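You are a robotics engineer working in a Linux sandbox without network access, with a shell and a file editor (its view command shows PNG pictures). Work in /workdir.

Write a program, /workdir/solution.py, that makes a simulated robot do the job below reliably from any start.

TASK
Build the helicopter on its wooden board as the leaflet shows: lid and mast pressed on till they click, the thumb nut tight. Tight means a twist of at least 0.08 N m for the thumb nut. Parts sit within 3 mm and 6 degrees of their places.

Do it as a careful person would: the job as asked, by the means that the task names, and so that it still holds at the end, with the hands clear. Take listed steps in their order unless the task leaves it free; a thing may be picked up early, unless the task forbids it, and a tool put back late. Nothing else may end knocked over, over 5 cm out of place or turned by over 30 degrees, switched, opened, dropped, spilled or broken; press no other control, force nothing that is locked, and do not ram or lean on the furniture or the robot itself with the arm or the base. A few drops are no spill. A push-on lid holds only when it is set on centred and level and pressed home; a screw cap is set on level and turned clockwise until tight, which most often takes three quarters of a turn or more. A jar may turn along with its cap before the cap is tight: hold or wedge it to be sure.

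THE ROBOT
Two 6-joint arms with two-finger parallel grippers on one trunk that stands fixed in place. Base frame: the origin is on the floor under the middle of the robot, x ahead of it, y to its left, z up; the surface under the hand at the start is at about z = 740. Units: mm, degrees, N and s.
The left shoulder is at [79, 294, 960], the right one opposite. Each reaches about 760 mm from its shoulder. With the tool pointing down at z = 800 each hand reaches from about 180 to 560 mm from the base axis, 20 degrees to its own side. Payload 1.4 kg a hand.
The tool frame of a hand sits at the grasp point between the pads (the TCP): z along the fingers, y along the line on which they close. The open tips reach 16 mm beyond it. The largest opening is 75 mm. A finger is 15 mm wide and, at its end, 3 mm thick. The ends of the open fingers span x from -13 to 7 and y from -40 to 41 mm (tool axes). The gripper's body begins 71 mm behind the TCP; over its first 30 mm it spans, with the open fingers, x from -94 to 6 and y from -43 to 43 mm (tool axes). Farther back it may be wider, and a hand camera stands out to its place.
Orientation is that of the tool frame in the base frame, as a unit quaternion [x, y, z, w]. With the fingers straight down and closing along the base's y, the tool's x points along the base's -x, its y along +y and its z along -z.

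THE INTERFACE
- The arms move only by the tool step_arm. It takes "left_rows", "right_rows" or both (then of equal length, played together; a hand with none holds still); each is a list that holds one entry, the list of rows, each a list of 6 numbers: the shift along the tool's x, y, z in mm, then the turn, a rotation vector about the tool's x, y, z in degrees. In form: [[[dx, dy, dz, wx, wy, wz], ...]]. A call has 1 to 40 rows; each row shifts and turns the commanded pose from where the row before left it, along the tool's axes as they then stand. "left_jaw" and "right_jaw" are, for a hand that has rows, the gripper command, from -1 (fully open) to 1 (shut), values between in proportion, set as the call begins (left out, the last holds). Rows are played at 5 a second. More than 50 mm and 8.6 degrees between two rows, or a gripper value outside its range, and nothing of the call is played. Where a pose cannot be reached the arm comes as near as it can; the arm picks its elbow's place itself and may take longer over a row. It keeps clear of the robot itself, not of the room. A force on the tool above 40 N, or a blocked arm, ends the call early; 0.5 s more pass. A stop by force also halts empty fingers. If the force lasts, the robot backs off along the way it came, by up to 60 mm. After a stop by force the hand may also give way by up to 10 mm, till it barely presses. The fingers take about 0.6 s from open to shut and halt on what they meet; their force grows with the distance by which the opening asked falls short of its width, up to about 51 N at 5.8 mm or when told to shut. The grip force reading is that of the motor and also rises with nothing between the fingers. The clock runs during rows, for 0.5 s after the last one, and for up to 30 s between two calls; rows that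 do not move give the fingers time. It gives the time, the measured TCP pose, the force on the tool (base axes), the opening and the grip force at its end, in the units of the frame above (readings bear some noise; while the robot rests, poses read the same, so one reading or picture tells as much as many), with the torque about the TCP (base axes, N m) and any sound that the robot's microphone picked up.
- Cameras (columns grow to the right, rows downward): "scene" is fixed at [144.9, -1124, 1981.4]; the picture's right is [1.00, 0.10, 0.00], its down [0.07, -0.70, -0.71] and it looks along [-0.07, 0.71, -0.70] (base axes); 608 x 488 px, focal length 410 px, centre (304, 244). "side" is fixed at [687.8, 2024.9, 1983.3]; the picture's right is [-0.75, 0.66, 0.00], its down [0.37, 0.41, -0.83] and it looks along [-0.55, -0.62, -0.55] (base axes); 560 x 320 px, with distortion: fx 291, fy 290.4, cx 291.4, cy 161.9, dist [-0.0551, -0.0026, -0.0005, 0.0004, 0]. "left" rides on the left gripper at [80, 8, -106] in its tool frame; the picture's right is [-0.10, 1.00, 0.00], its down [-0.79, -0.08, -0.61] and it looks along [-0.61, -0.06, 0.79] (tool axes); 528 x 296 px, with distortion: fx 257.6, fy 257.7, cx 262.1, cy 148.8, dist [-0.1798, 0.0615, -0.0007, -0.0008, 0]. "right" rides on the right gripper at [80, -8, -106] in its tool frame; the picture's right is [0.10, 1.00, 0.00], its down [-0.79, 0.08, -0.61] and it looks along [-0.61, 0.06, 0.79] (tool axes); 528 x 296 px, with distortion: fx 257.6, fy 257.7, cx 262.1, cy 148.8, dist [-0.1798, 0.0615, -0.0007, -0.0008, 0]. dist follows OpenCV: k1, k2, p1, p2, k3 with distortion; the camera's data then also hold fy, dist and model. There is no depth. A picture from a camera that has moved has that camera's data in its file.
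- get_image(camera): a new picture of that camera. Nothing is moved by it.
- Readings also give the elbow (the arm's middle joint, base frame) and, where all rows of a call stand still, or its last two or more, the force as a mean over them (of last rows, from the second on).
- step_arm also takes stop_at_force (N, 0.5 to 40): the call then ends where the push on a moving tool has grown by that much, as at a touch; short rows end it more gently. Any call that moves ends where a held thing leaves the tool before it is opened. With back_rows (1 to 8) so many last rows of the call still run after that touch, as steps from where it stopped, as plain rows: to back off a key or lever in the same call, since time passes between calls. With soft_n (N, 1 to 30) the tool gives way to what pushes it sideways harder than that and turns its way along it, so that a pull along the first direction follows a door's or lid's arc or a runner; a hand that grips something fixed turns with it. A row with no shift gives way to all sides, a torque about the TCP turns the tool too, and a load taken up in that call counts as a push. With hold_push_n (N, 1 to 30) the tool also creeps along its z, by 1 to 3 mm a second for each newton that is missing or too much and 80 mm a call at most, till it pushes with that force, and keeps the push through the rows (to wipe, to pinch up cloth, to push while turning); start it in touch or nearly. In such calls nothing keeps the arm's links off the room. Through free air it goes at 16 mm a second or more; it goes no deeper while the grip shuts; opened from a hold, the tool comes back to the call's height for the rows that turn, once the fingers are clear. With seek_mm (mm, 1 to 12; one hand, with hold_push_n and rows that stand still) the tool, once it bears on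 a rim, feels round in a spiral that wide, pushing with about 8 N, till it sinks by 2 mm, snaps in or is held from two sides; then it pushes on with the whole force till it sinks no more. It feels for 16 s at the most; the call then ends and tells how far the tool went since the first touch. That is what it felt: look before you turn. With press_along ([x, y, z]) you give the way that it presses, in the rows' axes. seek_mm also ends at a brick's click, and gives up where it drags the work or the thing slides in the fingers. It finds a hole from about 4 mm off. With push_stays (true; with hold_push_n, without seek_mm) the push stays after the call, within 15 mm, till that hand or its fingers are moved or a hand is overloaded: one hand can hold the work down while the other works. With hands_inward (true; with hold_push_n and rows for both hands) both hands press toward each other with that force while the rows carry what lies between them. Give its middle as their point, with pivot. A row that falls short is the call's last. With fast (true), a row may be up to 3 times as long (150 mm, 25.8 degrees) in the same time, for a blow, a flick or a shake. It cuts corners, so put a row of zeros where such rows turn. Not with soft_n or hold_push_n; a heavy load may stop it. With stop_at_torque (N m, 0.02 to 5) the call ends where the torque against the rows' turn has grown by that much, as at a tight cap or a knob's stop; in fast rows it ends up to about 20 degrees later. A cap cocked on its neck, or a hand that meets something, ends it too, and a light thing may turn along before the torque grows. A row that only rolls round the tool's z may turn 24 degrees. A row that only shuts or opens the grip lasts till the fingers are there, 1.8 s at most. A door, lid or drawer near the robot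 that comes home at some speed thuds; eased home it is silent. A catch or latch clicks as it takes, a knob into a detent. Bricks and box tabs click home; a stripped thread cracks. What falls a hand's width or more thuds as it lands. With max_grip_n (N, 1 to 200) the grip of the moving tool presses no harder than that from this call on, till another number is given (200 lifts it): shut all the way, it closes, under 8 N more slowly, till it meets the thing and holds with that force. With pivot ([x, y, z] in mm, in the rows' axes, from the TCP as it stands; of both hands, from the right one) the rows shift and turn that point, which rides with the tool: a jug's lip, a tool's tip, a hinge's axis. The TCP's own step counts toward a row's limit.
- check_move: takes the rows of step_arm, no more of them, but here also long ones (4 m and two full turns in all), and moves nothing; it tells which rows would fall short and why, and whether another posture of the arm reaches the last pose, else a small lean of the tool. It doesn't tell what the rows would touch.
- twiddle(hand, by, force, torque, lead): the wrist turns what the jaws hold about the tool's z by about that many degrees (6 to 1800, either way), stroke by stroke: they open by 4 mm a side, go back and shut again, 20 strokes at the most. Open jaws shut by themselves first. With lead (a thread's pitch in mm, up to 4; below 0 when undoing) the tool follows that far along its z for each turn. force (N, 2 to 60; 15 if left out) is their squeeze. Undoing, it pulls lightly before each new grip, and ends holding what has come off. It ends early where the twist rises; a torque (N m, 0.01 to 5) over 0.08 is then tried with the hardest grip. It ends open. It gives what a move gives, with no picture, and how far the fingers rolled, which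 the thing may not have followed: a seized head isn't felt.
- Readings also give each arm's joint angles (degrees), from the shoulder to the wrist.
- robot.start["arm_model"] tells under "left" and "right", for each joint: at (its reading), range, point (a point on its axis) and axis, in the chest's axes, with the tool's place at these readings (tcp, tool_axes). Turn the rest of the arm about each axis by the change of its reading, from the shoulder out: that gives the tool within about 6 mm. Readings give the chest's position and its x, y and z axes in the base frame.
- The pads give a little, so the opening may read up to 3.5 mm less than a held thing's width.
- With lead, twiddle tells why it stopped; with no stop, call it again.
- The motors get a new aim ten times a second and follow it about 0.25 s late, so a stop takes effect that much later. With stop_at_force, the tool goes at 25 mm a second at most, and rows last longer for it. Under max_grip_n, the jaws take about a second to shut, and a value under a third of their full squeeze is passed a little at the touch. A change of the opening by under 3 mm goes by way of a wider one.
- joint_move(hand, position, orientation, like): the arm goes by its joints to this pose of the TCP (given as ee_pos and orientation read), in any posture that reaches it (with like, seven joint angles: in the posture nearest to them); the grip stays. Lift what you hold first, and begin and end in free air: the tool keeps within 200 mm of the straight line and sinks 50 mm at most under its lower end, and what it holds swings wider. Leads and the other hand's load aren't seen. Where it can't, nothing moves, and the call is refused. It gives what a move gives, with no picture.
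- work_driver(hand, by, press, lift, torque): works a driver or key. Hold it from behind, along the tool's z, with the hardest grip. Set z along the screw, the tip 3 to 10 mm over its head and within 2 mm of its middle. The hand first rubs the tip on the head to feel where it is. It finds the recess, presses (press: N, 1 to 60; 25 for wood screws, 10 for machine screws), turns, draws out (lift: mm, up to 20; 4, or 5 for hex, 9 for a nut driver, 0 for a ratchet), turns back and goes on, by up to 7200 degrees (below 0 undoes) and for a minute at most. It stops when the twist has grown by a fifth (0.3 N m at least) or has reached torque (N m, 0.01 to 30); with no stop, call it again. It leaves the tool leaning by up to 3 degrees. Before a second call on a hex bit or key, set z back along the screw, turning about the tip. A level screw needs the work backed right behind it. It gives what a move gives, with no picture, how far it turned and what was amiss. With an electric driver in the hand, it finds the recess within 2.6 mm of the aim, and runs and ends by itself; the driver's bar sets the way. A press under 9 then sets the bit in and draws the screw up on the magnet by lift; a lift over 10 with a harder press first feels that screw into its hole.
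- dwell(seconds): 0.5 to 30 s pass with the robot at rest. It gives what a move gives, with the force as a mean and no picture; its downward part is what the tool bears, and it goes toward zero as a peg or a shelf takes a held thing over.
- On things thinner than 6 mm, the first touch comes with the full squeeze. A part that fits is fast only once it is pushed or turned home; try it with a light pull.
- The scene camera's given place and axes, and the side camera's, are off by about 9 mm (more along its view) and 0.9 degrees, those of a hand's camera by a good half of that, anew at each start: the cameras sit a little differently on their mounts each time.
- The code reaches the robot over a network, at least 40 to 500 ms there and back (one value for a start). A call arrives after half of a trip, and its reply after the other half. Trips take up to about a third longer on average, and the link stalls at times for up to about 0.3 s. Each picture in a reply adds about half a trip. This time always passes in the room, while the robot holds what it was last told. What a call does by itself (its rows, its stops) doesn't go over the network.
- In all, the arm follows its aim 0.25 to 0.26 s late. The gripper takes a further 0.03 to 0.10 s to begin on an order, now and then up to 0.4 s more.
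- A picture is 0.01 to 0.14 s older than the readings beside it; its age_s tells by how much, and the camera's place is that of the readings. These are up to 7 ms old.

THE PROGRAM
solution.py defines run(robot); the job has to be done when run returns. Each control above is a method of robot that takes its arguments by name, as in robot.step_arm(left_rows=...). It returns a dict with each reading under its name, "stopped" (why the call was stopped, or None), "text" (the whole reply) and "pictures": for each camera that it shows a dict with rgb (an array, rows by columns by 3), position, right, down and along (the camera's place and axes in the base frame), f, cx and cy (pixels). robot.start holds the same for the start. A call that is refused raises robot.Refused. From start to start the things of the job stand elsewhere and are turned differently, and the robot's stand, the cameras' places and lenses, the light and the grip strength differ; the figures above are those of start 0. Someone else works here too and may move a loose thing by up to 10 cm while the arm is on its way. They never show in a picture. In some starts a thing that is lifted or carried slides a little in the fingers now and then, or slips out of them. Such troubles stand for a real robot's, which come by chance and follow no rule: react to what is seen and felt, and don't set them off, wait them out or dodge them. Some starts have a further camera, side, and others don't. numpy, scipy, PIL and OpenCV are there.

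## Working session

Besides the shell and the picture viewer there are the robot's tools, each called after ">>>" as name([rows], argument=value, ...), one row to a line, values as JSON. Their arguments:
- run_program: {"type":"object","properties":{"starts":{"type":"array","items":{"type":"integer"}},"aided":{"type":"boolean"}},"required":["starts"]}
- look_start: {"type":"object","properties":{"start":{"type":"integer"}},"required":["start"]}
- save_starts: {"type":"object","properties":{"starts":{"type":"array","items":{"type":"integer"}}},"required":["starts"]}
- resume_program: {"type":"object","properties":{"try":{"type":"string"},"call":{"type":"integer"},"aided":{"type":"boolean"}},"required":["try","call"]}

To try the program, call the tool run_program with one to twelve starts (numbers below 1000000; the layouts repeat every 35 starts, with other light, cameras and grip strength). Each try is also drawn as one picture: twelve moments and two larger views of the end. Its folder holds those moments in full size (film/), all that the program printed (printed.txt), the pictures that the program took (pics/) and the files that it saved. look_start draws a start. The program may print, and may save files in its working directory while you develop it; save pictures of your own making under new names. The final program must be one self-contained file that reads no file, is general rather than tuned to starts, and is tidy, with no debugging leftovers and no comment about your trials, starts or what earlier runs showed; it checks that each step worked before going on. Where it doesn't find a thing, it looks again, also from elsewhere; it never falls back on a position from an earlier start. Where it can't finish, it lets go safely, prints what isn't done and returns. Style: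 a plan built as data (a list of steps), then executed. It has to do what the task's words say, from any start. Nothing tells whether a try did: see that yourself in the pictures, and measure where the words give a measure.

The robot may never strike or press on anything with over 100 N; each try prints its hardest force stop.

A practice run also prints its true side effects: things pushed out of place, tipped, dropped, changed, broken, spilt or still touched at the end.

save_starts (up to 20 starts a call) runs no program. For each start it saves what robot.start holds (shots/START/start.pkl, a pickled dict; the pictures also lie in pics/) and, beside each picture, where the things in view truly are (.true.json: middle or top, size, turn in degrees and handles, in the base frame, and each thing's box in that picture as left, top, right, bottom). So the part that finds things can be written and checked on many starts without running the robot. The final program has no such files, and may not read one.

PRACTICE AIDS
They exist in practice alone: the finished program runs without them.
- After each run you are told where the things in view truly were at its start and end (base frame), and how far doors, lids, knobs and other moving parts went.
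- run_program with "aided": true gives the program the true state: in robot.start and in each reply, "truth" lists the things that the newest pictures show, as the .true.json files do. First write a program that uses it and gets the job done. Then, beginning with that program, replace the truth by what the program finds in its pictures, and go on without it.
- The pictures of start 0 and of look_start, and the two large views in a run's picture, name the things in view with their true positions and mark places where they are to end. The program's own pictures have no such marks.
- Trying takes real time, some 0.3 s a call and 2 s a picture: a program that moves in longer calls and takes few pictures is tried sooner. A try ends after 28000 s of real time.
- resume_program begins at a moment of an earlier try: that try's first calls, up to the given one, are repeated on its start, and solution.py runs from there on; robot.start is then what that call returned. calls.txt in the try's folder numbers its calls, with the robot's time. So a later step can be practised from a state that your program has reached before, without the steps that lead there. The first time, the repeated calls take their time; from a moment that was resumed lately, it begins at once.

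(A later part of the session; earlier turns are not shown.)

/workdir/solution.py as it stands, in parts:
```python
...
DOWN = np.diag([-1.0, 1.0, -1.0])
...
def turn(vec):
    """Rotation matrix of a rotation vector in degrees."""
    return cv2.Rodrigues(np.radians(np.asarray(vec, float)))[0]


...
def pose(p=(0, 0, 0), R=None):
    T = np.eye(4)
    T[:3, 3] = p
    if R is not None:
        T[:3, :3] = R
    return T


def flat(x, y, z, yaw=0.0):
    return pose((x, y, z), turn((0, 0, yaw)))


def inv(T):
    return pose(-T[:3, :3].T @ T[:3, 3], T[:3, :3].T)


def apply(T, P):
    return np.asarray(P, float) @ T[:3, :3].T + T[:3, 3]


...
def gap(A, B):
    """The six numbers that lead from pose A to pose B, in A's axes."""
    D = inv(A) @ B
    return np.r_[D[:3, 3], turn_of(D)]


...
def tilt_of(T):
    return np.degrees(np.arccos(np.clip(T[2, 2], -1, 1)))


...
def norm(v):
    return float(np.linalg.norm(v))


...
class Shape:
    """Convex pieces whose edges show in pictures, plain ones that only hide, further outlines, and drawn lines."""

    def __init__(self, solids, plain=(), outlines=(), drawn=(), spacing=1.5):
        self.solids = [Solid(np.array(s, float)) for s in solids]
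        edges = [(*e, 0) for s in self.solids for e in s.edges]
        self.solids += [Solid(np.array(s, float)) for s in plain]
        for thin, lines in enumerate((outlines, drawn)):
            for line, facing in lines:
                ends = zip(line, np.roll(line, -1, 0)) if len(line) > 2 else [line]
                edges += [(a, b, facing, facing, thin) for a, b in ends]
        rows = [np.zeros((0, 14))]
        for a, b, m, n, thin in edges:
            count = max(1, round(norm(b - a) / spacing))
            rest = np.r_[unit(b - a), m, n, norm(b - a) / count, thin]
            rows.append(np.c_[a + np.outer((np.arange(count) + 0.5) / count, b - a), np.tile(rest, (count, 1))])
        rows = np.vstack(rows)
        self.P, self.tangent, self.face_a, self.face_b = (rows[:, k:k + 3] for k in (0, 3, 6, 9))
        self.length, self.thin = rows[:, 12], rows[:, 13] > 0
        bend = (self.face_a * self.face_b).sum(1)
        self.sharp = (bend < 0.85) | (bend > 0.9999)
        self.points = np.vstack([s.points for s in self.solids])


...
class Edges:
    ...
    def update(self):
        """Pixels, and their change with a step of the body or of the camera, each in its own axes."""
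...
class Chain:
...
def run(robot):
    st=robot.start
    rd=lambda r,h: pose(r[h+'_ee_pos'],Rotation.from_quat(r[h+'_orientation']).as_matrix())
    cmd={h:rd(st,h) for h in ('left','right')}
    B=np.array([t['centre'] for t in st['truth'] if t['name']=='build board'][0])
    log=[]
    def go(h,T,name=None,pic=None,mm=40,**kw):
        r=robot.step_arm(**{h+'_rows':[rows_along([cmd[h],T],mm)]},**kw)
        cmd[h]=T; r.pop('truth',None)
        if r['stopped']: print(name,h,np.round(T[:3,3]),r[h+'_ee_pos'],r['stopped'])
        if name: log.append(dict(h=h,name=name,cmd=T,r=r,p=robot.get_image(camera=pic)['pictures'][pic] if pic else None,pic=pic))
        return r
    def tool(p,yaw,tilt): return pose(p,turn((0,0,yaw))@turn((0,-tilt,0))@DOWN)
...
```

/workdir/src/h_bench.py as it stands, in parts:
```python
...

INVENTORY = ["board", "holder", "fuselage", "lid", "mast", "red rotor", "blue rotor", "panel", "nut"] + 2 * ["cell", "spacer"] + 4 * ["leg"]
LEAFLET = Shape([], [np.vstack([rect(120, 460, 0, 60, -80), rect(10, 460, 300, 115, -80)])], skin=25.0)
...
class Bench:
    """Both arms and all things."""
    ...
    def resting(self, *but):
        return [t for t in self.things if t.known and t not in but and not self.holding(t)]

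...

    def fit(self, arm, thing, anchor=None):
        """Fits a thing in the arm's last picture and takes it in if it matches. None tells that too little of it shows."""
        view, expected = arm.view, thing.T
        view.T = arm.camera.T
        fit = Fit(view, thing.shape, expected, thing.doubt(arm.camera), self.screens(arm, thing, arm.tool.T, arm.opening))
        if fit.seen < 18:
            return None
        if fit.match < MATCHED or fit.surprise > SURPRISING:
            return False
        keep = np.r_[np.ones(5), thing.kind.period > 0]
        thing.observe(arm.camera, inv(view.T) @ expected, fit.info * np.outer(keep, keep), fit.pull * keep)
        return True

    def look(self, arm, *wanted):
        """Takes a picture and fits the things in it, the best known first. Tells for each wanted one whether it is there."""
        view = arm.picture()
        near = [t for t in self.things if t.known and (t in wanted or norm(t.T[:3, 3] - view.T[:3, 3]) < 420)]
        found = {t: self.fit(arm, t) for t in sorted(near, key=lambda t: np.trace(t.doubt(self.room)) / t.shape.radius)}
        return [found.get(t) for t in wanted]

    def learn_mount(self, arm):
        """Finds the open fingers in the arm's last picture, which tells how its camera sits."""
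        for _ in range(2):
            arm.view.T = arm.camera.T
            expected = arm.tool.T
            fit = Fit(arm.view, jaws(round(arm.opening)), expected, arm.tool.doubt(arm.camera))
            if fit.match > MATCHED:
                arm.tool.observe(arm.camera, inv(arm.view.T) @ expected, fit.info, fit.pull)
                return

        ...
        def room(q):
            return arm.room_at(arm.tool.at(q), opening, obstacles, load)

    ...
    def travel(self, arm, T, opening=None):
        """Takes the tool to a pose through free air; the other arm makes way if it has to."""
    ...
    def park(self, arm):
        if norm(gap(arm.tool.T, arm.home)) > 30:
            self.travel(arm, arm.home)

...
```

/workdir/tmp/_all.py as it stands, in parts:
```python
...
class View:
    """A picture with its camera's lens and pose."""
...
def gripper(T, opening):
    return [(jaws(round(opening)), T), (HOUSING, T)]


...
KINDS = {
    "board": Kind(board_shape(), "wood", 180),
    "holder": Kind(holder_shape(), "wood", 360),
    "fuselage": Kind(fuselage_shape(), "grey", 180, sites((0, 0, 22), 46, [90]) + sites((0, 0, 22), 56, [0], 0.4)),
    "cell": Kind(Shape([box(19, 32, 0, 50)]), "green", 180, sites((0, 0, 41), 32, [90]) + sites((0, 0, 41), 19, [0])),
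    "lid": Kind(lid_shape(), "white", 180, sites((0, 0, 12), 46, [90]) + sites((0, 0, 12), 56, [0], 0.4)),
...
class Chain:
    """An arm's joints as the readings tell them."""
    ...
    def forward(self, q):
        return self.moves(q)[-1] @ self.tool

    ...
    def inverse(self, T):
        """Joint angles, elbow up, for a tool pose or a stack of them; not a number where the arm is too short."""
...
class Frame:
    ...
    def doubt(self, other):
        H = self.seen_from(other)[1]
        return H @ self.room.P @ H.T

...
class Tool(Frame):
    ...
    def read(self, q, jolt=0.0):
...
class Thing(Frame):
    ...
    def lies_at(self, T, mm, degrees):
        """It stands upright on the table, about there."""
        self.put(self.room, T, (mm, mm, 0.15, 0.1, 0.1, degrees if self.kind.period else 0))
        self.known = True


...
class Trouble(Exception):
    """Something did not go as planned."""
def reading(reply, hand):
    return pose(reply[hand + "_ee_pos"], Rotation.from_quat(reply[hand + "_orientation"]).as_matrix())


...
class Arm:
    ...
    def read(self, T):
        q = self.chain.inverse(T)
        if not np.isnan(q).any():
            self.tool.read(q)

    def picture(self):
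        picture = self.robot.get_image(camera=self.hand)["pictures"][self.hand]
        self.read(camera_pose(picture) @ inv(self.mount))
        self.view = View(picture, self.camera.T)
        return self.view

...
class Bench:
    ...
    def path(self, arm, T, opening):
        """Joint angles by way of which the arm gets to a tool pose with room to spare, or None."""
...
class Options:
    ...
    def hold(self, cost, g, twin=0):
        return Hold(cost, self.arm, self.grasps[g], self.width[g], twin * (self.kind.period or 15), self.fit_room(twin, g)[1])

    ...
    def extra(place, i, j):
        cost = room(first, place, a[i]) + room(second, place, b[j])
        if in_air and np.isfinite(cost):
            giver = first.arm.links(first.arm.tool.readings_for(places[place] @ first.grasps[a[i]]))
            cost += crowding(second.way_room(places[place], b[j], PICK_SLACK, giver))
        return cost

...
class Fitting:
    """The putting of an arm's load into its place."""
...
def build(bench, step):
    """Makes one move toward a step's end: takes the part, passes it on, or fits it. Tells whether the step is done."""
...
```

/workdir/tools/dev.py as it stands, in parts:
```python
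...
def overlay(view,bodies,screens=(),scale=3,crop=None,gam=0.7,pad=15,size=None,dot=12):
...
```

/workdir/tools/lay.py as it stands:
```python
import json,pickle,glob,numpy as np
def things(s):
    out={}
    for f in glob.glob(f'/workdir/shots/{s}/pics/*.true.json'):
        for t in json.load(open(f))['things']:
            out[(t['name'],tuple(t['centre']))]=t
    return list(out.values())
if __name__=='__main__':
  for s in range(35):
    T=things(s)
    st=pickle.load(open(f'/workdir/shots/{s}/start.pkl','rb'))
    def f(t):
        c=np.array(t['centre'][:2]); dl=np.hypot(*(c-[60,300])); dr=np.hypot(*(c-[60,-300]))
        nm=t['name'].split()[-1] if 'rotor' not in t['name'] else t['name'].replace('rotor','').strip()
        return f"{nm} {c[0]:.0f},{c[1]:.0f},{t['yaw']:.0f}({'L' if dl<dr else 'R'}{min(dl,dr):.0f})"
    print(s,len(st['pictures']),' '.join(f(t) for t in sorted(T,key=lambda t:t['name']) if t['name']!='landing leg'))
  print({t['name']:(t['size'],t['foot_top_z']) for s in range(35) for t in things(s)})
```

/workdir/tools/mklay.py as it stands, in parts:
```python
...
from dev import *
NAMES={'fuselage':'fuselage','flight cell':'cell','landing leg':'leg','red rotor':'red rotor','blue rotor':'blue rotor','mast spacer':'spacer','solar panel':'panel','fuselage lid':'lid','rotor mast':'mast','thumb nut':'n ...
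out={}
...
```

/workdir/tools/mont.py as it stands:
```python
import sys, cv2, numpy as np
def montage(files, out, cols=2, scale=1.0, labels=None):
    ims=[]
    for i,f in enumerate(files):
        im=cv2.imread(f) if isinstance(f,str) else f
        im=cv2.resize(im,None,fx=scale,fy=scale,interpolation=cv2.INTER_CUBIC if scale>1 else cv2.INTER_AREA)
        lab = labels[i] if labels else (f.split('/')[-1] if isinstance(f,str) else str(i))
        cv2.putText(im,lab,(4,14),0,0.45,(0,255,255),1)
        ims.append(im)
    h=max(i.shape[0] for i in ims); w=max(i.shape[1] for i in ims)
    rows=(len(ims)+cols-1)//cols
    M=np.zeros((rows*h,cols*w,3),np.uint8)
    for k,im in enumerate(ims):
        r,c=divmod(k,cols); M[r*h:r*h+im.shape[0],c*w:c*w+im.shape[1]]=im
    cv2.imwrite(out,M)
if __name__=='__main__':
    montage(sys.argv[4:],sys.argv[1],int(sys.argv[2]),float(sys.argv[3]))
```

View /workdir/tmp/m.png

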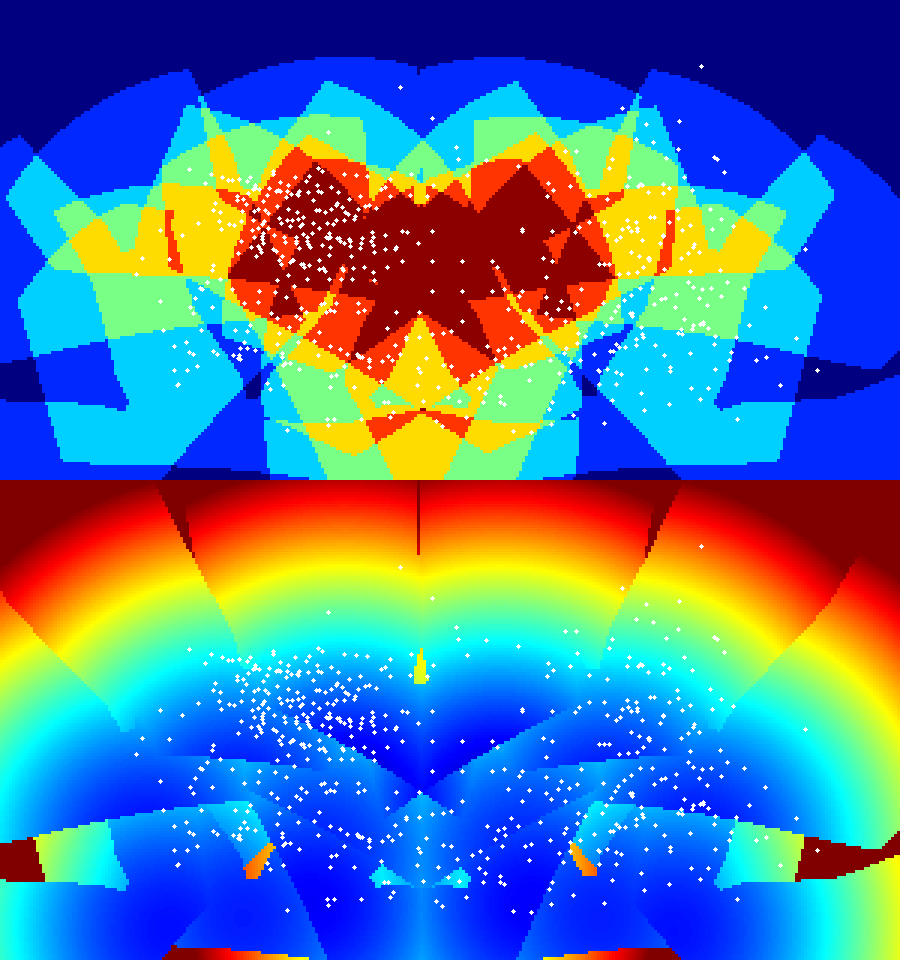

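```bash
cd /workdir && export OMP_NUM_THREADS=1 OPENBLAS_NUM_THREADS=1; cat > src/j_find.py <<'E'
# ---------------------------------------------------------------- finding things

# Where a left tool stands to look over its half of the table: x, y, z, heading, and lean away from the shoulder.
OUTLOOKS = [(340, 130, 960, -25, 0), (430, 80, 940, -25, 12), (215, 130, 935, -60, -10), (440, 300, 960, 0, 8),
            (225, 300, 940, 0, -16), (370, 470, 955, 15, 3), (190, 460, 940, 55, -12)]


def outlook(arm, x, y, z, heading, lean):
    return pose((x, y * arm.outward, z), turn((0, 0, heading * arm.outward)) @ turn((0, -lean, 0)) @ DOWN)


def survey(bench):
    for arm in bench.arms:
        bench.park(arm)
        arm.picture()
        bench.learn_mount(arm)
    for arm in bench.arms:
        for number, place in enumerate(OUTLOOKS):
            bench.travel(arm, outlook(arm, *place), WIDEST if number < 2 else 0)
            arm.picture()
            if number < 2:
                bench.learn_mount(arm)
            discover(bench, arm)
            bench.study(arm)
        bench.park(arm)
    bench.footprints = np.array([t.T[:2, 3] for t in bench.resting()])


E
python - <<'E'
p='/workdir/src/h_bench.py'; s=open(p).read()
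a=s.index("    def look(self"); b=s.index("    def learn_mount")
s=s[:a]+'''    def study(self, arm, *wanted):
        """Fits the things in the arm's last picture, the best known first. Tells for each wanted one whether it is there."""
        near = [t for t in self.things if t.known and (t in wanted or norm(t.T[:3, 3] - arm.view.T[:3, 3]) < 400 + t.shape.radius)]
        found = {t: self.fit(arm, t) for t in sorted(near, key=lambda t: np.trace(t.doubt(self.room)) / t.shape.radius ** 2)}
        return [found.get(t) for t in wanted]

    def look(self, arm, *wanted):
        arm.picture()
        return self.study(arm, *wanted)

'''+s[b:]
s=s.replace("def fit(self, arm, thing, anchor=None):","def fit(self, arm, thing):")
open(p,'w').write(s)
E
cat > tools/hook.py <<'E'
# ================= development hook =================
import pickle, os, time
_NAMES={'fuselage':'fuselage','flight cell':'cell','landing leg':'leg','red rotor':'red rotor','blue rotor':'blue rotor','mast spacer':'spacer','solar panel':'panel','fuselage lid':'lid','rotor mast':'mast','thumb nut':'nut','leg holder':'holder','build board':'board'}
class _D: calls=0; pics=0; truth=[]; f=None; bench=None; clock=0; start=None
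def _log(**k):
    pickle.dump(dict(k,call=_D.calls,clock=_D.clock),_D.f); _D.f.flush()
class _Robot:
    def __init__(s,r,start): s.r=r; s.start=start; s.Refused=r.Refused
    def __getattr__(s,n):
        def call(**k):
            out=getattr(s.r,n)(**k); _D.calls+=1
            if 'truth' in out: _D.truth=out['truth']
            _D.clock=out.get('clock',_D.clock)
            if n=='get_image': _D.pics+=1; _log(t='image',n=_D.pics,hand=k['camera'],truth=out.get('truth'),p={a:b for a,b in out['pictures'][k['camera']].items() if a!='rgb'})
            else: _log(t='call',name=n,k=k,r={a:b for a,b in out.items() if a not in('pictures','truth')},aims={a.hand:a.aim for a in _D.bench.arms} if _D.bench else None)
            return out
        return call
def _snap(b): return dict(things=[(t.name,t.T,t.known,t.built) for t in b.things],arms=[(a.tool.T,a.camera.T,a.opening,a.q,a.tool.errors.copy()) for a in b.arms])
_Fit=Fit
class Fit(_Fit):
    def __init__(s,view,shape,expected,doubt,*a,**k):
        _Fit.__init__(s,view,shape,expected,doubt,*a,**k); s.expected=expected; s.sigma=np.sqrt(np.abs(np.diag(doubt))); _D.fit=s
_fit=Bench.fit
def _fit2(b,arm,thing,*a,**k):
    out=_fit(b,arm,thing,*a,**k); f=_D.fit
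    if f.seen: _log(t='fit',hand=arm.hand,i=b.things.index(thing),name=thing.name,ok=out,match=f.match,seen=f.seen,surprise=getattr(f,'surprise',0),step=gap(f.expected,f.T),sigma=f.sigma,rel=inv(arm.view.T)@f.T,n=arm.shot)
    return out
Bench.fit=_fit2
_picture=Arm.picture
def _picture2(a):
    v=_picture(a); a.shot=_D.pics; return v
Arm.picture=_picture2
_study=Bench.study
def _study2(b,arm,*w):
    out=_study(b,arm,*w); _log(t='look',hand=arm.hand,n=arm.shot,wanted=[b.things.index(t) for t in w],out=out,**_snap(b)); return out
Bench.study=_study2
def _true(t):
    n=_NAMES.get(t['name']); T=flat(*t['centre'][:2],TABLE,t['yaw'])
    return n,T@{'leg':flat(-43.5,0,0),'board':flat(0,0,0,90),'holder':flat(0,4,0,90)}.get(n,np.eye(4))
def _discover(b,arm):
    for t in _D.truth:
        n,T=_true(t)
        if n and not any(x.name==n and x.known and norm(x.T[:3,3]-T[:3,3])<19 for x in b.things):
            x=next((x for x in b.things if x.name==n and not x.known),None)
            if x: x.lies_at(T,*((.3,.3) if n=='board' else (2,2)))
def _find_again(b,thing):
    _discover(b,None)
    if not thing.known: raise Trouble('lost '+thing.name)
if 'discover' not in globals() or TRUTH: discover=_discover; find_again=_find_again
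def _save(b,k):
    fr=b.room.frames
    pickle.dump(dict(P=b.room.P,frames=[(fr.index(f.parent) if f.parent is not b.room else -1,f.local,{n:getattr(f,n) for n in('errors','q','known','built') if hasattr(f,n)}) for f in fr],
        arms=[(a.aim,a.opening,b.things.index(a.load) if a.load else None,a.width) for a in b.arms],foot=b.footprints,calls=_D.calls,step=k,clock=_D.clock,
        start={n:v for n,v in _D.start.items() if n!='truth'},extra={n:v for n,v in vars(b).items() if n.startswith('memo')}),open(f'state{k}.pkl','wb'))
def _restore(b,s):
    fr=b.room.frames; b.room.P=s['P']; b.footprints=s['foot']; vars(b).update(s['extra'])
    for f,(p,local,d) in zip(fr,s['frames']): f.parent=fr[p] if p>=0 else b.room; f.local=local; vars(f).update(d)
    for a,(aim,o,l,w) in zip(b.arms,s['arms']): a.aim,a.opening,a.load,a.width=aim,o,None if l is None else b.things[l],w
_next_move=next_move
def next_move(b,thing,step,goal):
    t=time.process_time(); hold,place=_next_move(b,thing,step,goal)
    _log(t='note',text=f"plan {thing.name} {hold.arm.hand} cost {hold.cost:.1f} drop {hold.drop} tilt {180-tilt_of(thing.T@hold.grasp):.0f} pad {apply(hold.grasp,PAD).round()} relay {None if place is None else place[:3,3].round()} cpu {time.process_time()-t:.0f}")
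    return hold,place
_print=print
def print(*a):
    _print(f'[{_D.calls}]',*a,flush=True); _log(t='note',text=' '.join(map(str,a)))
_miss=Fitting.miss
def _miss2(s):
    m=_miss(s)
    if getattr(s,'_last',None)!=(_D.calls): _log(t='miss',m=m); s._last=_D.calls
    return m
Fitting.miss=_miss2
_carry_out=carry_out; _survey=survey; _run=run
def carry_out(b,step):
    k=[i for i,x in enumerate(PLAN) if x is step][0]
    if k<_D.first: return True
    _save(b,k)
    if k>=LAST: return False
    ok=_carry_out(b,step); print(k,step.part,'ok' if ok else 'FAILED',f't={_D.clock:.0f} pics={_D.pics} cpu={time.process_time():.0f}')
    return ok
def survey(b):
    _D.bench=b
    if _D.state: _restore(b,_D.state)
    else: _survey(b)
def run(robot):
    _D.f=open('log.pkl','wb'); _D.state=pickle.load(open(RESUME,'rb')) if RESUME else None
    _D.first=_D.state['step'] if RESUME else 0; _D.calls=_D.state['calls'] if RESUME else 0
    _D.start=_D.state['start'] if RESUME else robot.start; _D.truth=robot.start.get('truth',[])
    _run(_Robot(robot,_D.start))
E
cat > tools/build.py <<'E'
"""build.py            -> clean solution.py
   build.py dev [LAST=n] [RESUME=path] [TRUTH=1] [extra.py]"""
import sys,glob
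src=''.join(open(f).read() for f in sorted(glob.glob('/workdir/src/*.py'))).rstrip()+'\n'
if sys.argv[1:]:
    o=dict(LAST='99',RESUME='',TRUTH='0'); o.update(a.split('=') for a in sys.argv[2:] if '=' in a)
    src+=f"\n\nLAST={o['LAST']}; RESUME={o['RESUME']!r}; TRUTH={o['TRUTH']}\n"+open('/workdir/tools/hook.py').read()
    for f in sys.argv[2:]:
        if f.endswith('.py'): src+='\n\n'+open(f).read()
open('/workdir/solution.py','w').write(src)
compile(src,'solution.py','exec'); print(len(src.splitlines()),'lines')
E
python tools/build.py dev LAST=4 TRUTH=1
```

```text
1605 lines
```

>>> run_program(starts=[9,29], aided=true)

```text
start 9: the program ran to its end; ended at 88 s after 52 calls; force stops 0; side effects: none; picture: runs/008_start9/film.png
truly, at the start (base frame, mm): fuselage middle [191.0, 152.0, 762.0], turned -100.0 degrees; flight cell middle [231.0, -6.0, 765.0], turned -128.0 degrees; flight cell middle [334.0, 22.0, 765.0], turned 171.0 degrees; landing leg middle [430.0, 106.0, 789.0], turned -169.0 degrees; landing leg middle [437.0, 68.0, 789.0], turned -169.0 degrees; landing leg middle [445.0, 31.0, 789.0], turned -169.0 degrees; landing leg middle [452.0, -6.0, 789.0], turned -169.0 degrees; red rotor middle [488.0, -456.0, 748.0], turned -101.0 degrees; mast spacer middle [204.0, -77.0, 748.0], turned -90.0 degrees; blue rotor middle [391.0, -479.0, 748.0], turned -90.0 degrees; mast spacer middle [194.0, -307.0, 748.0], turned 156.0 degrees; solar panel middle [283.0, -662.0, 748.0], turned -162.0 degrees; fuselage lid middle [355.0, 218.0, 757.0], turned -154.0 degrees; rotor mast middle [193.0, -219.0, 802.0], turned -87.0 degrees; thumb nut middle [226.0, -415.0, 747.0], turned -119.0 degrees; build board middle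 [365.0, -170.0, 765.0], turned -90.0 degrees
truly, at the end (base frame, mm): fuselage middle [191.0, 152.0, 762.0], turned -100.0 degrees; flight cell middle [231.0, -6.0, 765.0], turned -128.0 degrees; flight cell middle [334.0, 22.0, 765.0], turned 171.0 degrees; landing leg middle [430.0, 106.0, 789.0], turned -169.0 degrees; landing leg middle [437.0, 68.0, 789.0], turned -169.0 degrees; landing leg middle [445.0, 31.0, 789.0], turned -169.0 degrees; landing leg middle [452.0, -6.0, 789.0], turned -169.0 degrees; red rotor middle [488.0, -456.0, 748.0], turned -101.0 degrees; mast spacer middle [204.0, -77.0, 748.0], turned -90.0 degrees; blue rotor middle [391.0, -479.0, 748.0], turned -90.0 degrees; mast spacer middle [194.0, -307.0, 748.0], turned 156.0 degrees; solar panel middle [283.0, -662.0, 748.0], turned -162.0 degrees; fuselage lid middle [355.0, 218.0, 757.0], turned -154.0 degrees; rotor mast middle [193.0, -219.0, 802.0], turned -87.0 degrees; thumb nut middle [226.0, -415.0, 747.0], turned -119.0 degrees; leg holder middle [489.0, 59.0, 787.0], turned -79.0 degrees
[35] Trouble: the right arm was stopped: stopped in row 25 (right hand): the arm was blocked (arm near the robot's body); the commanded pose is now the measured one.
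[47] Trouble: the right arm cannot reach.
[49] Trouble: the right arm cannot reach.
[50] Trouble: the right arm cannot reach.
[51] Trouble: the right arm cannot reach.
[51] 0 fuselage FAILED t=87 pics=17 cpu=9
[51] Not done: fuselage, cell, cell, lid, leg, leg, leg, leg, mast, red rotor, spacer, blue rotor, spacer, panel, nut

start 29: the program ran to its end; ended at 1151 s after 1175 calls; force stops 0; side effects: hk cell0 is still touched; picture: runs/008_start29/film.png
truly, at the start (base frame, mm): fuselage middle [348.0, -53.0, 762.0], turned 171.0 degrees; flight cell middle [388.0, 346.0, 765.0], turned -176.0 degrees; flight cell middle [415.0, 268.0, 765.0], turned -85.0 degrees; landing leg middle [576.0, 396.0, 789.0], turned 165.0 degrees; landing leg middle [567.0, 359.0, 789.0], turned 165.0 degrees; landing leg middle [557.0, 323.0, 789.0], turned 165.0 degrees; landing leg middle [548.0, 286.0, 789.0], turned 165.0 degrees; red rotor middle [647.0, -260.0, 748.0], turned -92.0 degrees; mast spacer middle [325.0, 41.0, 748.0], turned -176.0 degrees; blue rotor middle [568.0, -313.0, 748.0], turned -87.0 degrees; mast spacer middle [336.0, -153.0, 748.0], turned -177.0 degrees; solar panel middle [466.0, -382.0, 748.0], turned 8.0 degrees; fuselage lid middle [455.0, 192.0, 757.0], turned -175.0 degrees; rotor mast middle [417.0, -140.0, 802.0], turned -67.0 degrees; thumb nut middle [296.0, -250.0, 747.0], turned 42.0 degrees; build board middle [515.0, 30.0, 765.0], turned -90.0 degrees
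truly, at the end (base frame, mm): fuselage middle [515.0, 31.0, 804.0], turned 90.0 degrees; flight cell middle [330.0, 409.0, 1016.0], turned -170.0 degrees; flight cell middle [514.0, 43.0, 811.0], turned -90.0 degrees; landing leg middle [576.0, 396.0, 789.0], turned 165.0 degrees; landing leg middle [567.0, 359.0, 789.0], turned 165.0 degrees; landing leg middle [557.0, 323.0, 789.0], turned 165.0 degrees; landing leg middle [548.0, 286.0, 789.0], turned 165.0 degrees; red rotor middle [647.0, -260.0, 748.0], turned -92.0 degrees; mast spacer middle [325.0, 41.0, 748.0], turned -176.0 degrees; blue rotor middle [568.0, -313.0, 748.0], turned -87.0 degrees; mast spacer middle [336.0, -153.0, 748.0], turned -177.0 degrees; solar panel middle [466.0, -382.0, 748.0], turned 8.0 degrees; fuselage lid middle [455.0, 192.0, 757.0], turned -175.0 degrees; rotor mast middle [417.0, -140.0, 802.0], turned -67.0 degrees; thumb nut middle [296.0, -250.0, 747.0], turned 42.0 degrees; build board middle [515.0, 30.0, 765.0], turned -90.0 degrees
[94] The fuselage was held up 10.1 mm above its place.
[105] The fuselage was held up 9.4 mm above its place.
[154] 0 fuselage ok t=175 pics=46 cpu=21
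[192] 1 cell ok t=238 pics=58 cpu=34
[257] The cell was held up 28.1 mm above its place.
[303] The cell was held up 42.9 mm above its place.
[353] The cell was held up 24.4 mm above its place.
[406] The cell was held up 23.8 mm above its place.
[408] Trouble: the cell does not go in.
[448] The cell was held up 32.8 mm above its place.
[499] The cell was held up 32.0 mm above its place.
[547] The cell was held up 29.6 mm above its place.
[599] The cell was held up 26.2 mm above its place.
[601] Trouble: the cell does not go in.
[653] The cell was held up 40.9 mm above its place.
[707] The cell was held up 26.0 mm above its place.
[750] The cell was held up 27.3 mm above its place.
[801] The cell was held up 32.9 mm above its place.
[803] Trouble: the cell does not go in.
[850] The cell was held up 45.4 mm above its place.
[898] The cell was held up 20.6 mm above its place.
[941] The cell was held up 27.4 mm above its place.
[993] The cell was held up 21.7 mm above its place.
[995] Trouble: the cell does not go in.
[1043] The cell was held up 43.2 mm above its place.
[1096] The cell was held up 24.0 mm above its place.
[1145] The cell was held up 33.9 mm above its place.
[1171] The cell was held up 21.6 mm above its place.
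[1173] Trouble: the cell does not go in.
[1173] 2 cell FAILED t=1143 pics=260 cpu=106
[1173] Not done: cell, lid, leg, leg, leg, leg, mast, red rotor, spacer, blue rotor, spacer, panel, nut
```

```bash
cd /workdir; cat > tools/log.py <<'E'
import sys; sys.path.insert(0,'/workdir/tools')
from dev import *
def load(run):
    d=glob.glob(f'/workdir/runs/{run}*')[0]; L=[]
    with open(d+'/log.pkl','rb') as f:
        while True:
            try: L.append(pickle.load(f))
            except Exception: break
    return d,L
def fm(v,p=1): return ' '.join(f'{x:.{p}f}' for x in v)
def view_of(d,L,look):
    im=[e for e in L if e['t']=='image' and e['n']==look['n']][0]
    fs=sorted(f for f in glob.glob(d+'/pics/*_left.png')+glob.glob(d+'/pics/*_right.png') if not os.path.basename(f).startswith('000'))
    fs.sort(key=lambda f:int(os.path.basename(f).split('_')[0]))
    f=[f for f in fs if int(os.path.basename(f).split('_')[0])==im['call']]
    f=f[0] if f else fs[look['n']-1]
    return View(dict(im['p'],rgb=cv2.imread(f)[:,:,::-1]),look['arms'][look['hand']=='right'][1])
def draw(d,L,look,crop=None,size=(528,296),only=None,gam=0.7,dot=10):
    v=view_of(d,L,look); k=int(look['hand']=='right'); a=look['arms']
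    order=look['wanted'][::-1]+[i for i in range(len(look['things'])) if i not in look['wanted']]
    if only: order=only
    B=[(KINDS[look['things'][i][0]].shape,look['things'][i][1]) for i in order if look['things'][i][2]]
    scr=[(*g,1.5) for g in gripper(a[k][0],a[k][2])[:1]+gripper(a[1-k][0],a[1-k][2])]
    return overlay(v,B,scr,crop=crop,size=size,gam=gam,dot=dot,pad=25)
def show(run,calls,crop=None,cols=3,size=(528,296),out='/workdir/tmp/m.png',**k):
    d,L=load(run); looks=[e for e in L if e['t']=='look' and e['call'] in calls]
    montage([draw(d,L,e,crop,size,**k) for e in looks],out,cols,1,[f"{e['call']} {e['hand']}" for e in looks])
if __name__=='__main__':
    d,L=load(sys.argv[1]); a,b=int(sys.argv[2]),int(sys.argv[3]); what=sys.argv[4] if len(sys.argv)>4 else 'cfmn'
    ch={h:Chain(pickle.load(open(glob.glob(d+'/state*.pkl')[0],'rb'))['start'],h) for h in('left','right')}
    wanted={(e['n'],i) for e in L if e['t']=='look' for i in e['wanted']}
    for e in L:
        if not a<=e['call']<=b: continue
        if e['t']=='call' and 'c' in what and e['name']=='step_arm':
            h='left' if 'left_rows' in e['k'] else 'right'; r=e['r']; T=reading(r,h)
            print(e['call'],h[0],len(e['k'][h+'_rows'][0]),'p',fm(T[:3,3]),'lag',fm(T[:3,3]-ch[h].forward(e['aims'][h])[:3,3]),'dq',fm(ch[h].inverse(T)-e['aims'][h]),'F',fm(r[h+'_ft_force'],0),'w',r[h+'_gripper_width'],r['stopped'] or '',*[v for k,v in r.items() if 'sound' in k])
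        if e['t']=='fit' and ('F' in what or 'f' in what and ((e['n'],e['i']) in wanted or e['ok'] is False)):
            print(f"{e['call']}   {e['hand'][0]} {e['name']}{e['i']} {e['ok']} m{e['match']:.2f} n{e['seen']} s{e['surprise']:.0f} step",fm(e['step']),'sig',fm(e['sigma']))
        if e['t']=='miss' and 'm' in what: print('      miss',fm(e['m']))
        if e['t']=='note' and 'n' in what: print(e['call'],'##',e['text'])
E
ls runs/008_start29/pics | head -12; python tools/log.py 008_start29 0 36 Fn | cut -c1-110 | head -90
```

```text
000_left.json
000_left.png
000_right.json
000_right.png
000_scene.json
000_scene.png
000_side.json
000_side.png
002_left.json
002_left.png
005_right.json
005_right.png
6   l board0 True m0.70 n281 s1 step -0.6 -10.6 -2.7 -0.3 -0.1 -2.3 sig 29.9 27.1 29.2 3.5 4.1 3.2
6   l leg16 True m0.54 n237 s1 step -1.3 -0.3 2.0 -0.3 -0.1 0.8 sig 3.3 2.1 3.1 0.5 0.5 2.0
6   l fuselage2 True m0.51 n342 s0 step 0.1 1.4 0.5 -0.0 -0.1 -0.0 sig 2.4 2.2 2.4 0.4 0.5 2.0
6   l lid3 True m0.65 n234 s0 step -0.7 0.6 -0.2 0.0 0.0 -0.1 sig 2.3 2.1 1.3 0.3 0.4 2.0
6   l cell9 True m0.80 n68 s1 step 0.5 0.6 -0.8 0.1 0.1 0.9 sig 2.6 2.1 1.9 0.3 0.4 2.0
6   l cell11 True m0.69 n120 s0 step -0.1 0.6 -0.7 0.1 -0.1 0.1 sig 2.1 2.3 1.4 0.3 0.3 2.0
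6   l spacer10 True m0.73 n68 s0 step -0.4 0.3 -0.3 0.0 0.1 0.0 sig 2.1 2.2 1.3 0.3 0.3 0.2
8   l board0 True m0.74 n345 s0 step 1.6 -1.4 1.8 -0.2 -0.2 -0.2 sig 5.5 4.2 4.3 0.6 0.8 0.4
8   l leg16 True m0.55 n257 s0 step 0.1 -0.5 0.2 -0.0 -0.0 0.2 sig 1.7 1.0 1.5 0.3 0.3 0.7
8   l lid3 True m0.62 n88 s0 step -0.4 -0.0 0.0 -0.0 0.0 0.1 sig 0.7 0.5 0.7 0.2 0.3 0.8
8   l fuselage2 True m0.54 n322 s1 step 0.5 0.1 -0.1 -0.0 0.0 -0.1 sig 0.8 0.9 1.1 0.2 0.3 0.9
8   l leg15 True m0.76 n39 s4 step -2.7 -2.2 0.6 -0.1 0.0 2.0 sig 2.3 2.0 1.0 0.2 0.2 2.0
8   l mast4 True m0.60 n276 s3 step 3.2 -0.9 0.3 -0.0 -0.0 0.1 sig 2.1 2.1 0.9 0.2 0.2 2.0
8   l spacer12 True m0.62 n78 s1 step 0.8 2.2 0.2 0.0 -0.0 0.0 sig 2.1 2.1 0.9 0.2 0.2 0.2
10   l board0 True m0.65 n341 s2 step -3.0 -3.6 -0.7 -0.3 0.3 -0.2 sig 2.7 4.3 3.2 0.5 0.5 0.4
10   l lid3 True m0.60 n286 s1 step -0.3 -0.3 0.6 -0.1 0.0 -0.2 sig 1.1 0.6 1.2 0.3 0.2 0.6
10   l cell11 True m0.69 n148 s1 step -0.0 -0.1 -0.5 0.0 -0.1 0.1 sig 0.4 1.1 1.2 0.2 0.2 1.0
10   l spacer10 True m0.66 n63 s0 step -0.1 0.2 -0.0 -0.0 0.0 0.0 sig 0.7 0.6 1.0 0.2 0.2 0.2
12   l board0 True m0.73 n357 s1 step -0.3 2.4 -2.3 0.3 0.1 0.0 sig 3.3 3.2 2.8 0.4 0.4 0.4
12   l leg16 True m0.73 n107 s0 step -0.2 0.2 -0.1 -0.0 0.0 -0.0 sig 1.2 0.8 1.4 0.3 0.2 0.5
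12   l leg15 True m0.58 n205 s1 step 0.3 0.4 0.2 -0.1 -0.0 0.0 sig 1.0 0.6 1.4 0.2 0.2 0.4
12   l lid3 True m0.53 n325 s1 step 0.4 0.2 0.1 -0.0 -0.0 0.0 sig 0.5 0.5 0.8 0.2 0.2 0.5
12   l holder1 True m0.60 n230 s10 step -6.4 0.0 -0.6 -0.1 0.0 0.6 sig 2.2 2.1 1.2 0.2 0.2 2.0
12   l cell11 True m0.75 n52 s2 step 0.1 0.2 0.3 -0.1 0.1 0.0 sig 0.4 0.5 0.8 0.2 0.2 0.6
12   l leg13 True m0.54 n235 s1 step -2.1 -0.7 0.0 0.0 -0.0 0.2 sig 2.2 2.1 1.0 0.2 0.2 2.0
12   l leg14 True m0.57 n242 s1 step -1.2 -1.2 -0.1 0.0 0.0 0.4 sig 2.2 2.0 0.8 0.2 0.2 2.0
14   l board0 True m0.60 n291 s0 step -1.3 0.3 -1.0 0.1 0.1 0.0 sig 3.3 2.8 2.7 0.3 0.4 0.3
14   l cell9 True m0.90 n23 s1 step -1.2 -0.1 0.2 -0.1 0.1 -0.4 sig 1.4 0.8 1.2 0.2 0.3 1.1
16   l holder1 True m0.42 n252 s1 step -1.5 0.6 -1.3 0.0 0.2 0.0 sig 2.4 2.9 2.1 0.4 0.3 0.5
16   l leg14 True m0.53 n223 s1 step -0.7 0.1 0.0 -0.1 0.0 -0.2 sig 1.2 0.8 0.8 0.3 0.2 0.5
16   l leg13 True m0.55 n207 s1 step -0.6 -0.3 0.0 -0.0 0.0 0.1 sig 1.2 0.7 0.9 0.3 0.2 0.6
16   l cell11 True m0.71 n138 s0 step 0.3 0.3 -0.1 0.0 -0.0 0.1 sig 0.8 0.8 0.8 0.2 0.2 0.6
16   l cell9 True m0.70 n129 s1 step -0.4 0.3 -0.2 0.0 0.0 -0.4 sig 0.6 0.6 0.7 0.2 0.2 1.1
18   l cell9 True m0.76 n128 s0 step -0.3 -0.3 -0.3 -0.0 0.0 -0.0 sig 2.1 2.5 1.6 0.4 0.3 0.9
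21   r board0 True m0.78 n290 s1 step 8.0 9.4 5.5 -0.1 -2.3 1.3 sig 30.7 26.9 31.4 3.5 4.1 3.2
21   r fuselage2 True m0.65 n363 s2 step 0.1 -1.0 0.5 0.4 -0.1 -0.1 sig 1.3 1.4 3.1 0.6 0.6 0.7
21   r red rotor5 True m0.68 n188 s0 step -0.0 0.9 0.7 0.0 -0.1 -0.7 sig 2.2 2.3 2.8 0.4 0.5 2.0
21   r blue rotor6 True m0.57 n276 s0 step 0.2 0.6 0.1 0.0 -0.0 -0.2 sig 2.1 2.3 1.4 0.4 0.3 2.0
21   r mast4 True m0.65 n261 s2 step -1.0 0.8 -1.0 0.2 -0.1 -0.1 sig 0.8 0.8 1.4 0.3 0.3 2.0
21   r panel7 True m0.73 n400 s0 step -0.5 0.2 -0.7 0.1 -0.1 -0.3 sig 2.3 2.1 1.3 0.2 0.3 2.0
21   r spacer10 True m0.70 n61 s0 step 0.2 0.0 0.2 -0.0 -0.0 0.0 sig 0.8 0.6 1.4 0.2 0.3 0.2
21   r spacer12 True m0.72 n70 s1 step -0.5 -0.1 -0.2 -0.0 0.0 0.0 sig 0.5 0.6 0.9 0.2 0.2 0.1
23   r board0 True m0.78 n340 s0 step 1.0 2.0 0.4 0.2 -0.2 0.1 sig 6.2 4.6 4.5 0.6 0.8 0.4
23   r blue rotor6 True m0.56 n294 s1 step -0.1 -0.1 -0.2 -0.0 0.0 -0.3 sig 0.9 1.4 1.6 0.2 0.2 0.4
23   r red rotor5 True m0.58 n319 s1 step 0.1 0.6 0.3 0.0 -0.0 -0.4 sig 0.8 1.1 0.8 0.2 0.2 0.5
23   r fuselage2 True m0.82 n21 s1 step 0.4 -0.2 0.4 0.0 -0.0 0.2 sig 0.5 0.5 1.0 0.2 0.2 0.5
23   r mast4 True m0.64 n63 s2 step -0.2 0.5 -0.3 0.2 0.0 -0.0 sig 0.4 0.4 0.8 0.2 0.2 1.9
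23   r spacer10 True m0.86 n31 s2 step 0.4 0.4 -0.0 0.0 0.0 0.1 sig 0.4 0.5 0.8 0.1 0.2 0.1
25   r board0 True m0.64 n297 s2 step -2.1 5.2 1.3 0.4 0.1 0.3 sig 2.7 4.2 3.4 0.4 0.4 0.4
25   r blue rotor6 True m0.79 n99 s0 step 0.1 -0.2 0.2 -0.0 -0.0 0.0 sig 0.8 1.5 1.7 0.2 0.3 0.3
25   r fuselage2 True m0.64 n298 s0 step -0.1 -0.3 0.1 0.0 -0.0 -0.1 sig 0.9 0.7 1.0 0.2 0.2 0.4
25   r panel7 None m0.92 n9 s3 step -0.5 -0.7 1.0 -0.0 0.1 0.2 sig 1.0 0.6 1.1 0.2 0.2 0.5
25   r mast4 True m0.65 n280 s0 step 0.0 0.0 -0.1 0.0 0.1 0.0 sig 0.4 0.8 0.8 0.2 0.2 1.9
25   r spacer12 True m0.76 n71 s0 step 0.1 0.1 -0.1 -0.0 0.0 -0.0 sig 0.6 0.4 0.9 0.2 0.2 0.2
25   r nut8 True m0.73 n90 s1 step -1.5 -0.7 0.0 0.0 -0.0 0.0 sig 2.1 2.2 1.0 0.2 0.2 0.1
27   r board0 True m0.75 n349 s3 step 0.3 -4.8 -4.3 -0.6 0.0 -0.1 sig 3.4 3.1 3.0 0.4 0.4 0.3
27   r blue rotor6 True m0.58 n343 s1 step -0.4 0.5 0.4 0.1 -0.1 0.1 sig 0.8 1.2 1.4 0.2 0.2 0.3
27   r red rotor5 True m0.63 n223 s0 step -0.2 0.0 0.2 0.0 -0.0 0.0 sig 0.6 0.8 0.9 0.2 0.2 0.3
27   r fuselage2 True m0.67 n43 s0 step -0.3 -0.2 -0.2 -0.0 0.0 -0.1 sig 0.4 0.7 0.8 0.2 0.2 0.4
27   r panel7 True m0.86 n378 s1 step -0.1 -0.6 -0.2 0.0 -0.0 -0.1 sig 0.7 0.6 0.9 0.2 0.2 0.5
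27   r mast4 True m0.54 n274 s5 step -0.8 0.1 0.1 -0.0 -0.1 -0.1 sig 0.4 0.3 0.6 0.2 0.2 1.8
29   r blue rotor6 True m0.40 n41 s7 step 1.4 6.1 5.8 0.9 -0.2 0.1 sig 2.9 2.7 2.6 0.4 0.3 0.4
29   r panel7 True m0.24 n121 s1 step 0.8 -0.8 -0.3 -0.0 0.1 0.1 sig 1.2 2.2 1.0 0.3 0.2 0.5
29   r mast4 True m0.23 n225 s1 step -0.5 -1.4 -0.6 -0.1 -0.1 0.2 sig 0.8 1.4 1.4 0.2 0.2 1.8
29   r spacer12 False m0.21 n60 s0 step 0.0 0.0 -0.0 0.0 -0.0 0.0 sig 0.6 0.5 0.8 0.2 0.2 0.2
29   r nut8 False m0.19 n62 s0 step 0.2 0.3 0.1 -0.0 0.0 -0.0 sig 0.6 0.6 0.9 0.2 0.2 0.2
31   r blue rotor6 True m0.64 n306 s2 step 0.3 -2.6 -2.0 -0.3 -0.1 0.1 sig 2.8 2.2 1.9 0.3 0.4 0.3
31   r red rotor5 True m0.63 n264 s0 step 0.1 0.0 0.0 0.0 0.0 -0.0 sig 0.9 1.0 1.0 0.2 0.2 0.3
31   r panel7 True m0.74 n401 s3 step -0.7 -0.9 0.1 0.0 -0.1 0.0 sig 0.9 0.7 0.9 0.2 0.2 0.4
33   r blue rotor6 True m0.61 n234 s2 step -2.5 -2.4 -2.3 -0.3 0.1 0.2 sig 3.0 2.1 2.4 0.3 0.4 0.3
33   r panel7 True m0.71 n366 s1 step -0.2 0.2 -0.1 0.1 -0.0 -0.1 sig 1.0 0.6 0.8 0.2 0.2 0.3
33   r nut8 True m0.72 n72 s2 step 0.7 0.7 0.4 0.1 0.0 -0.1 sig 1.0 0.7 1.1 0.2 0.2 0.2
34 ## plan fuselage left cost 0.3 drop 0 tilt 24 pad [ 0.  0. 22.] relay None cpu 0
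```

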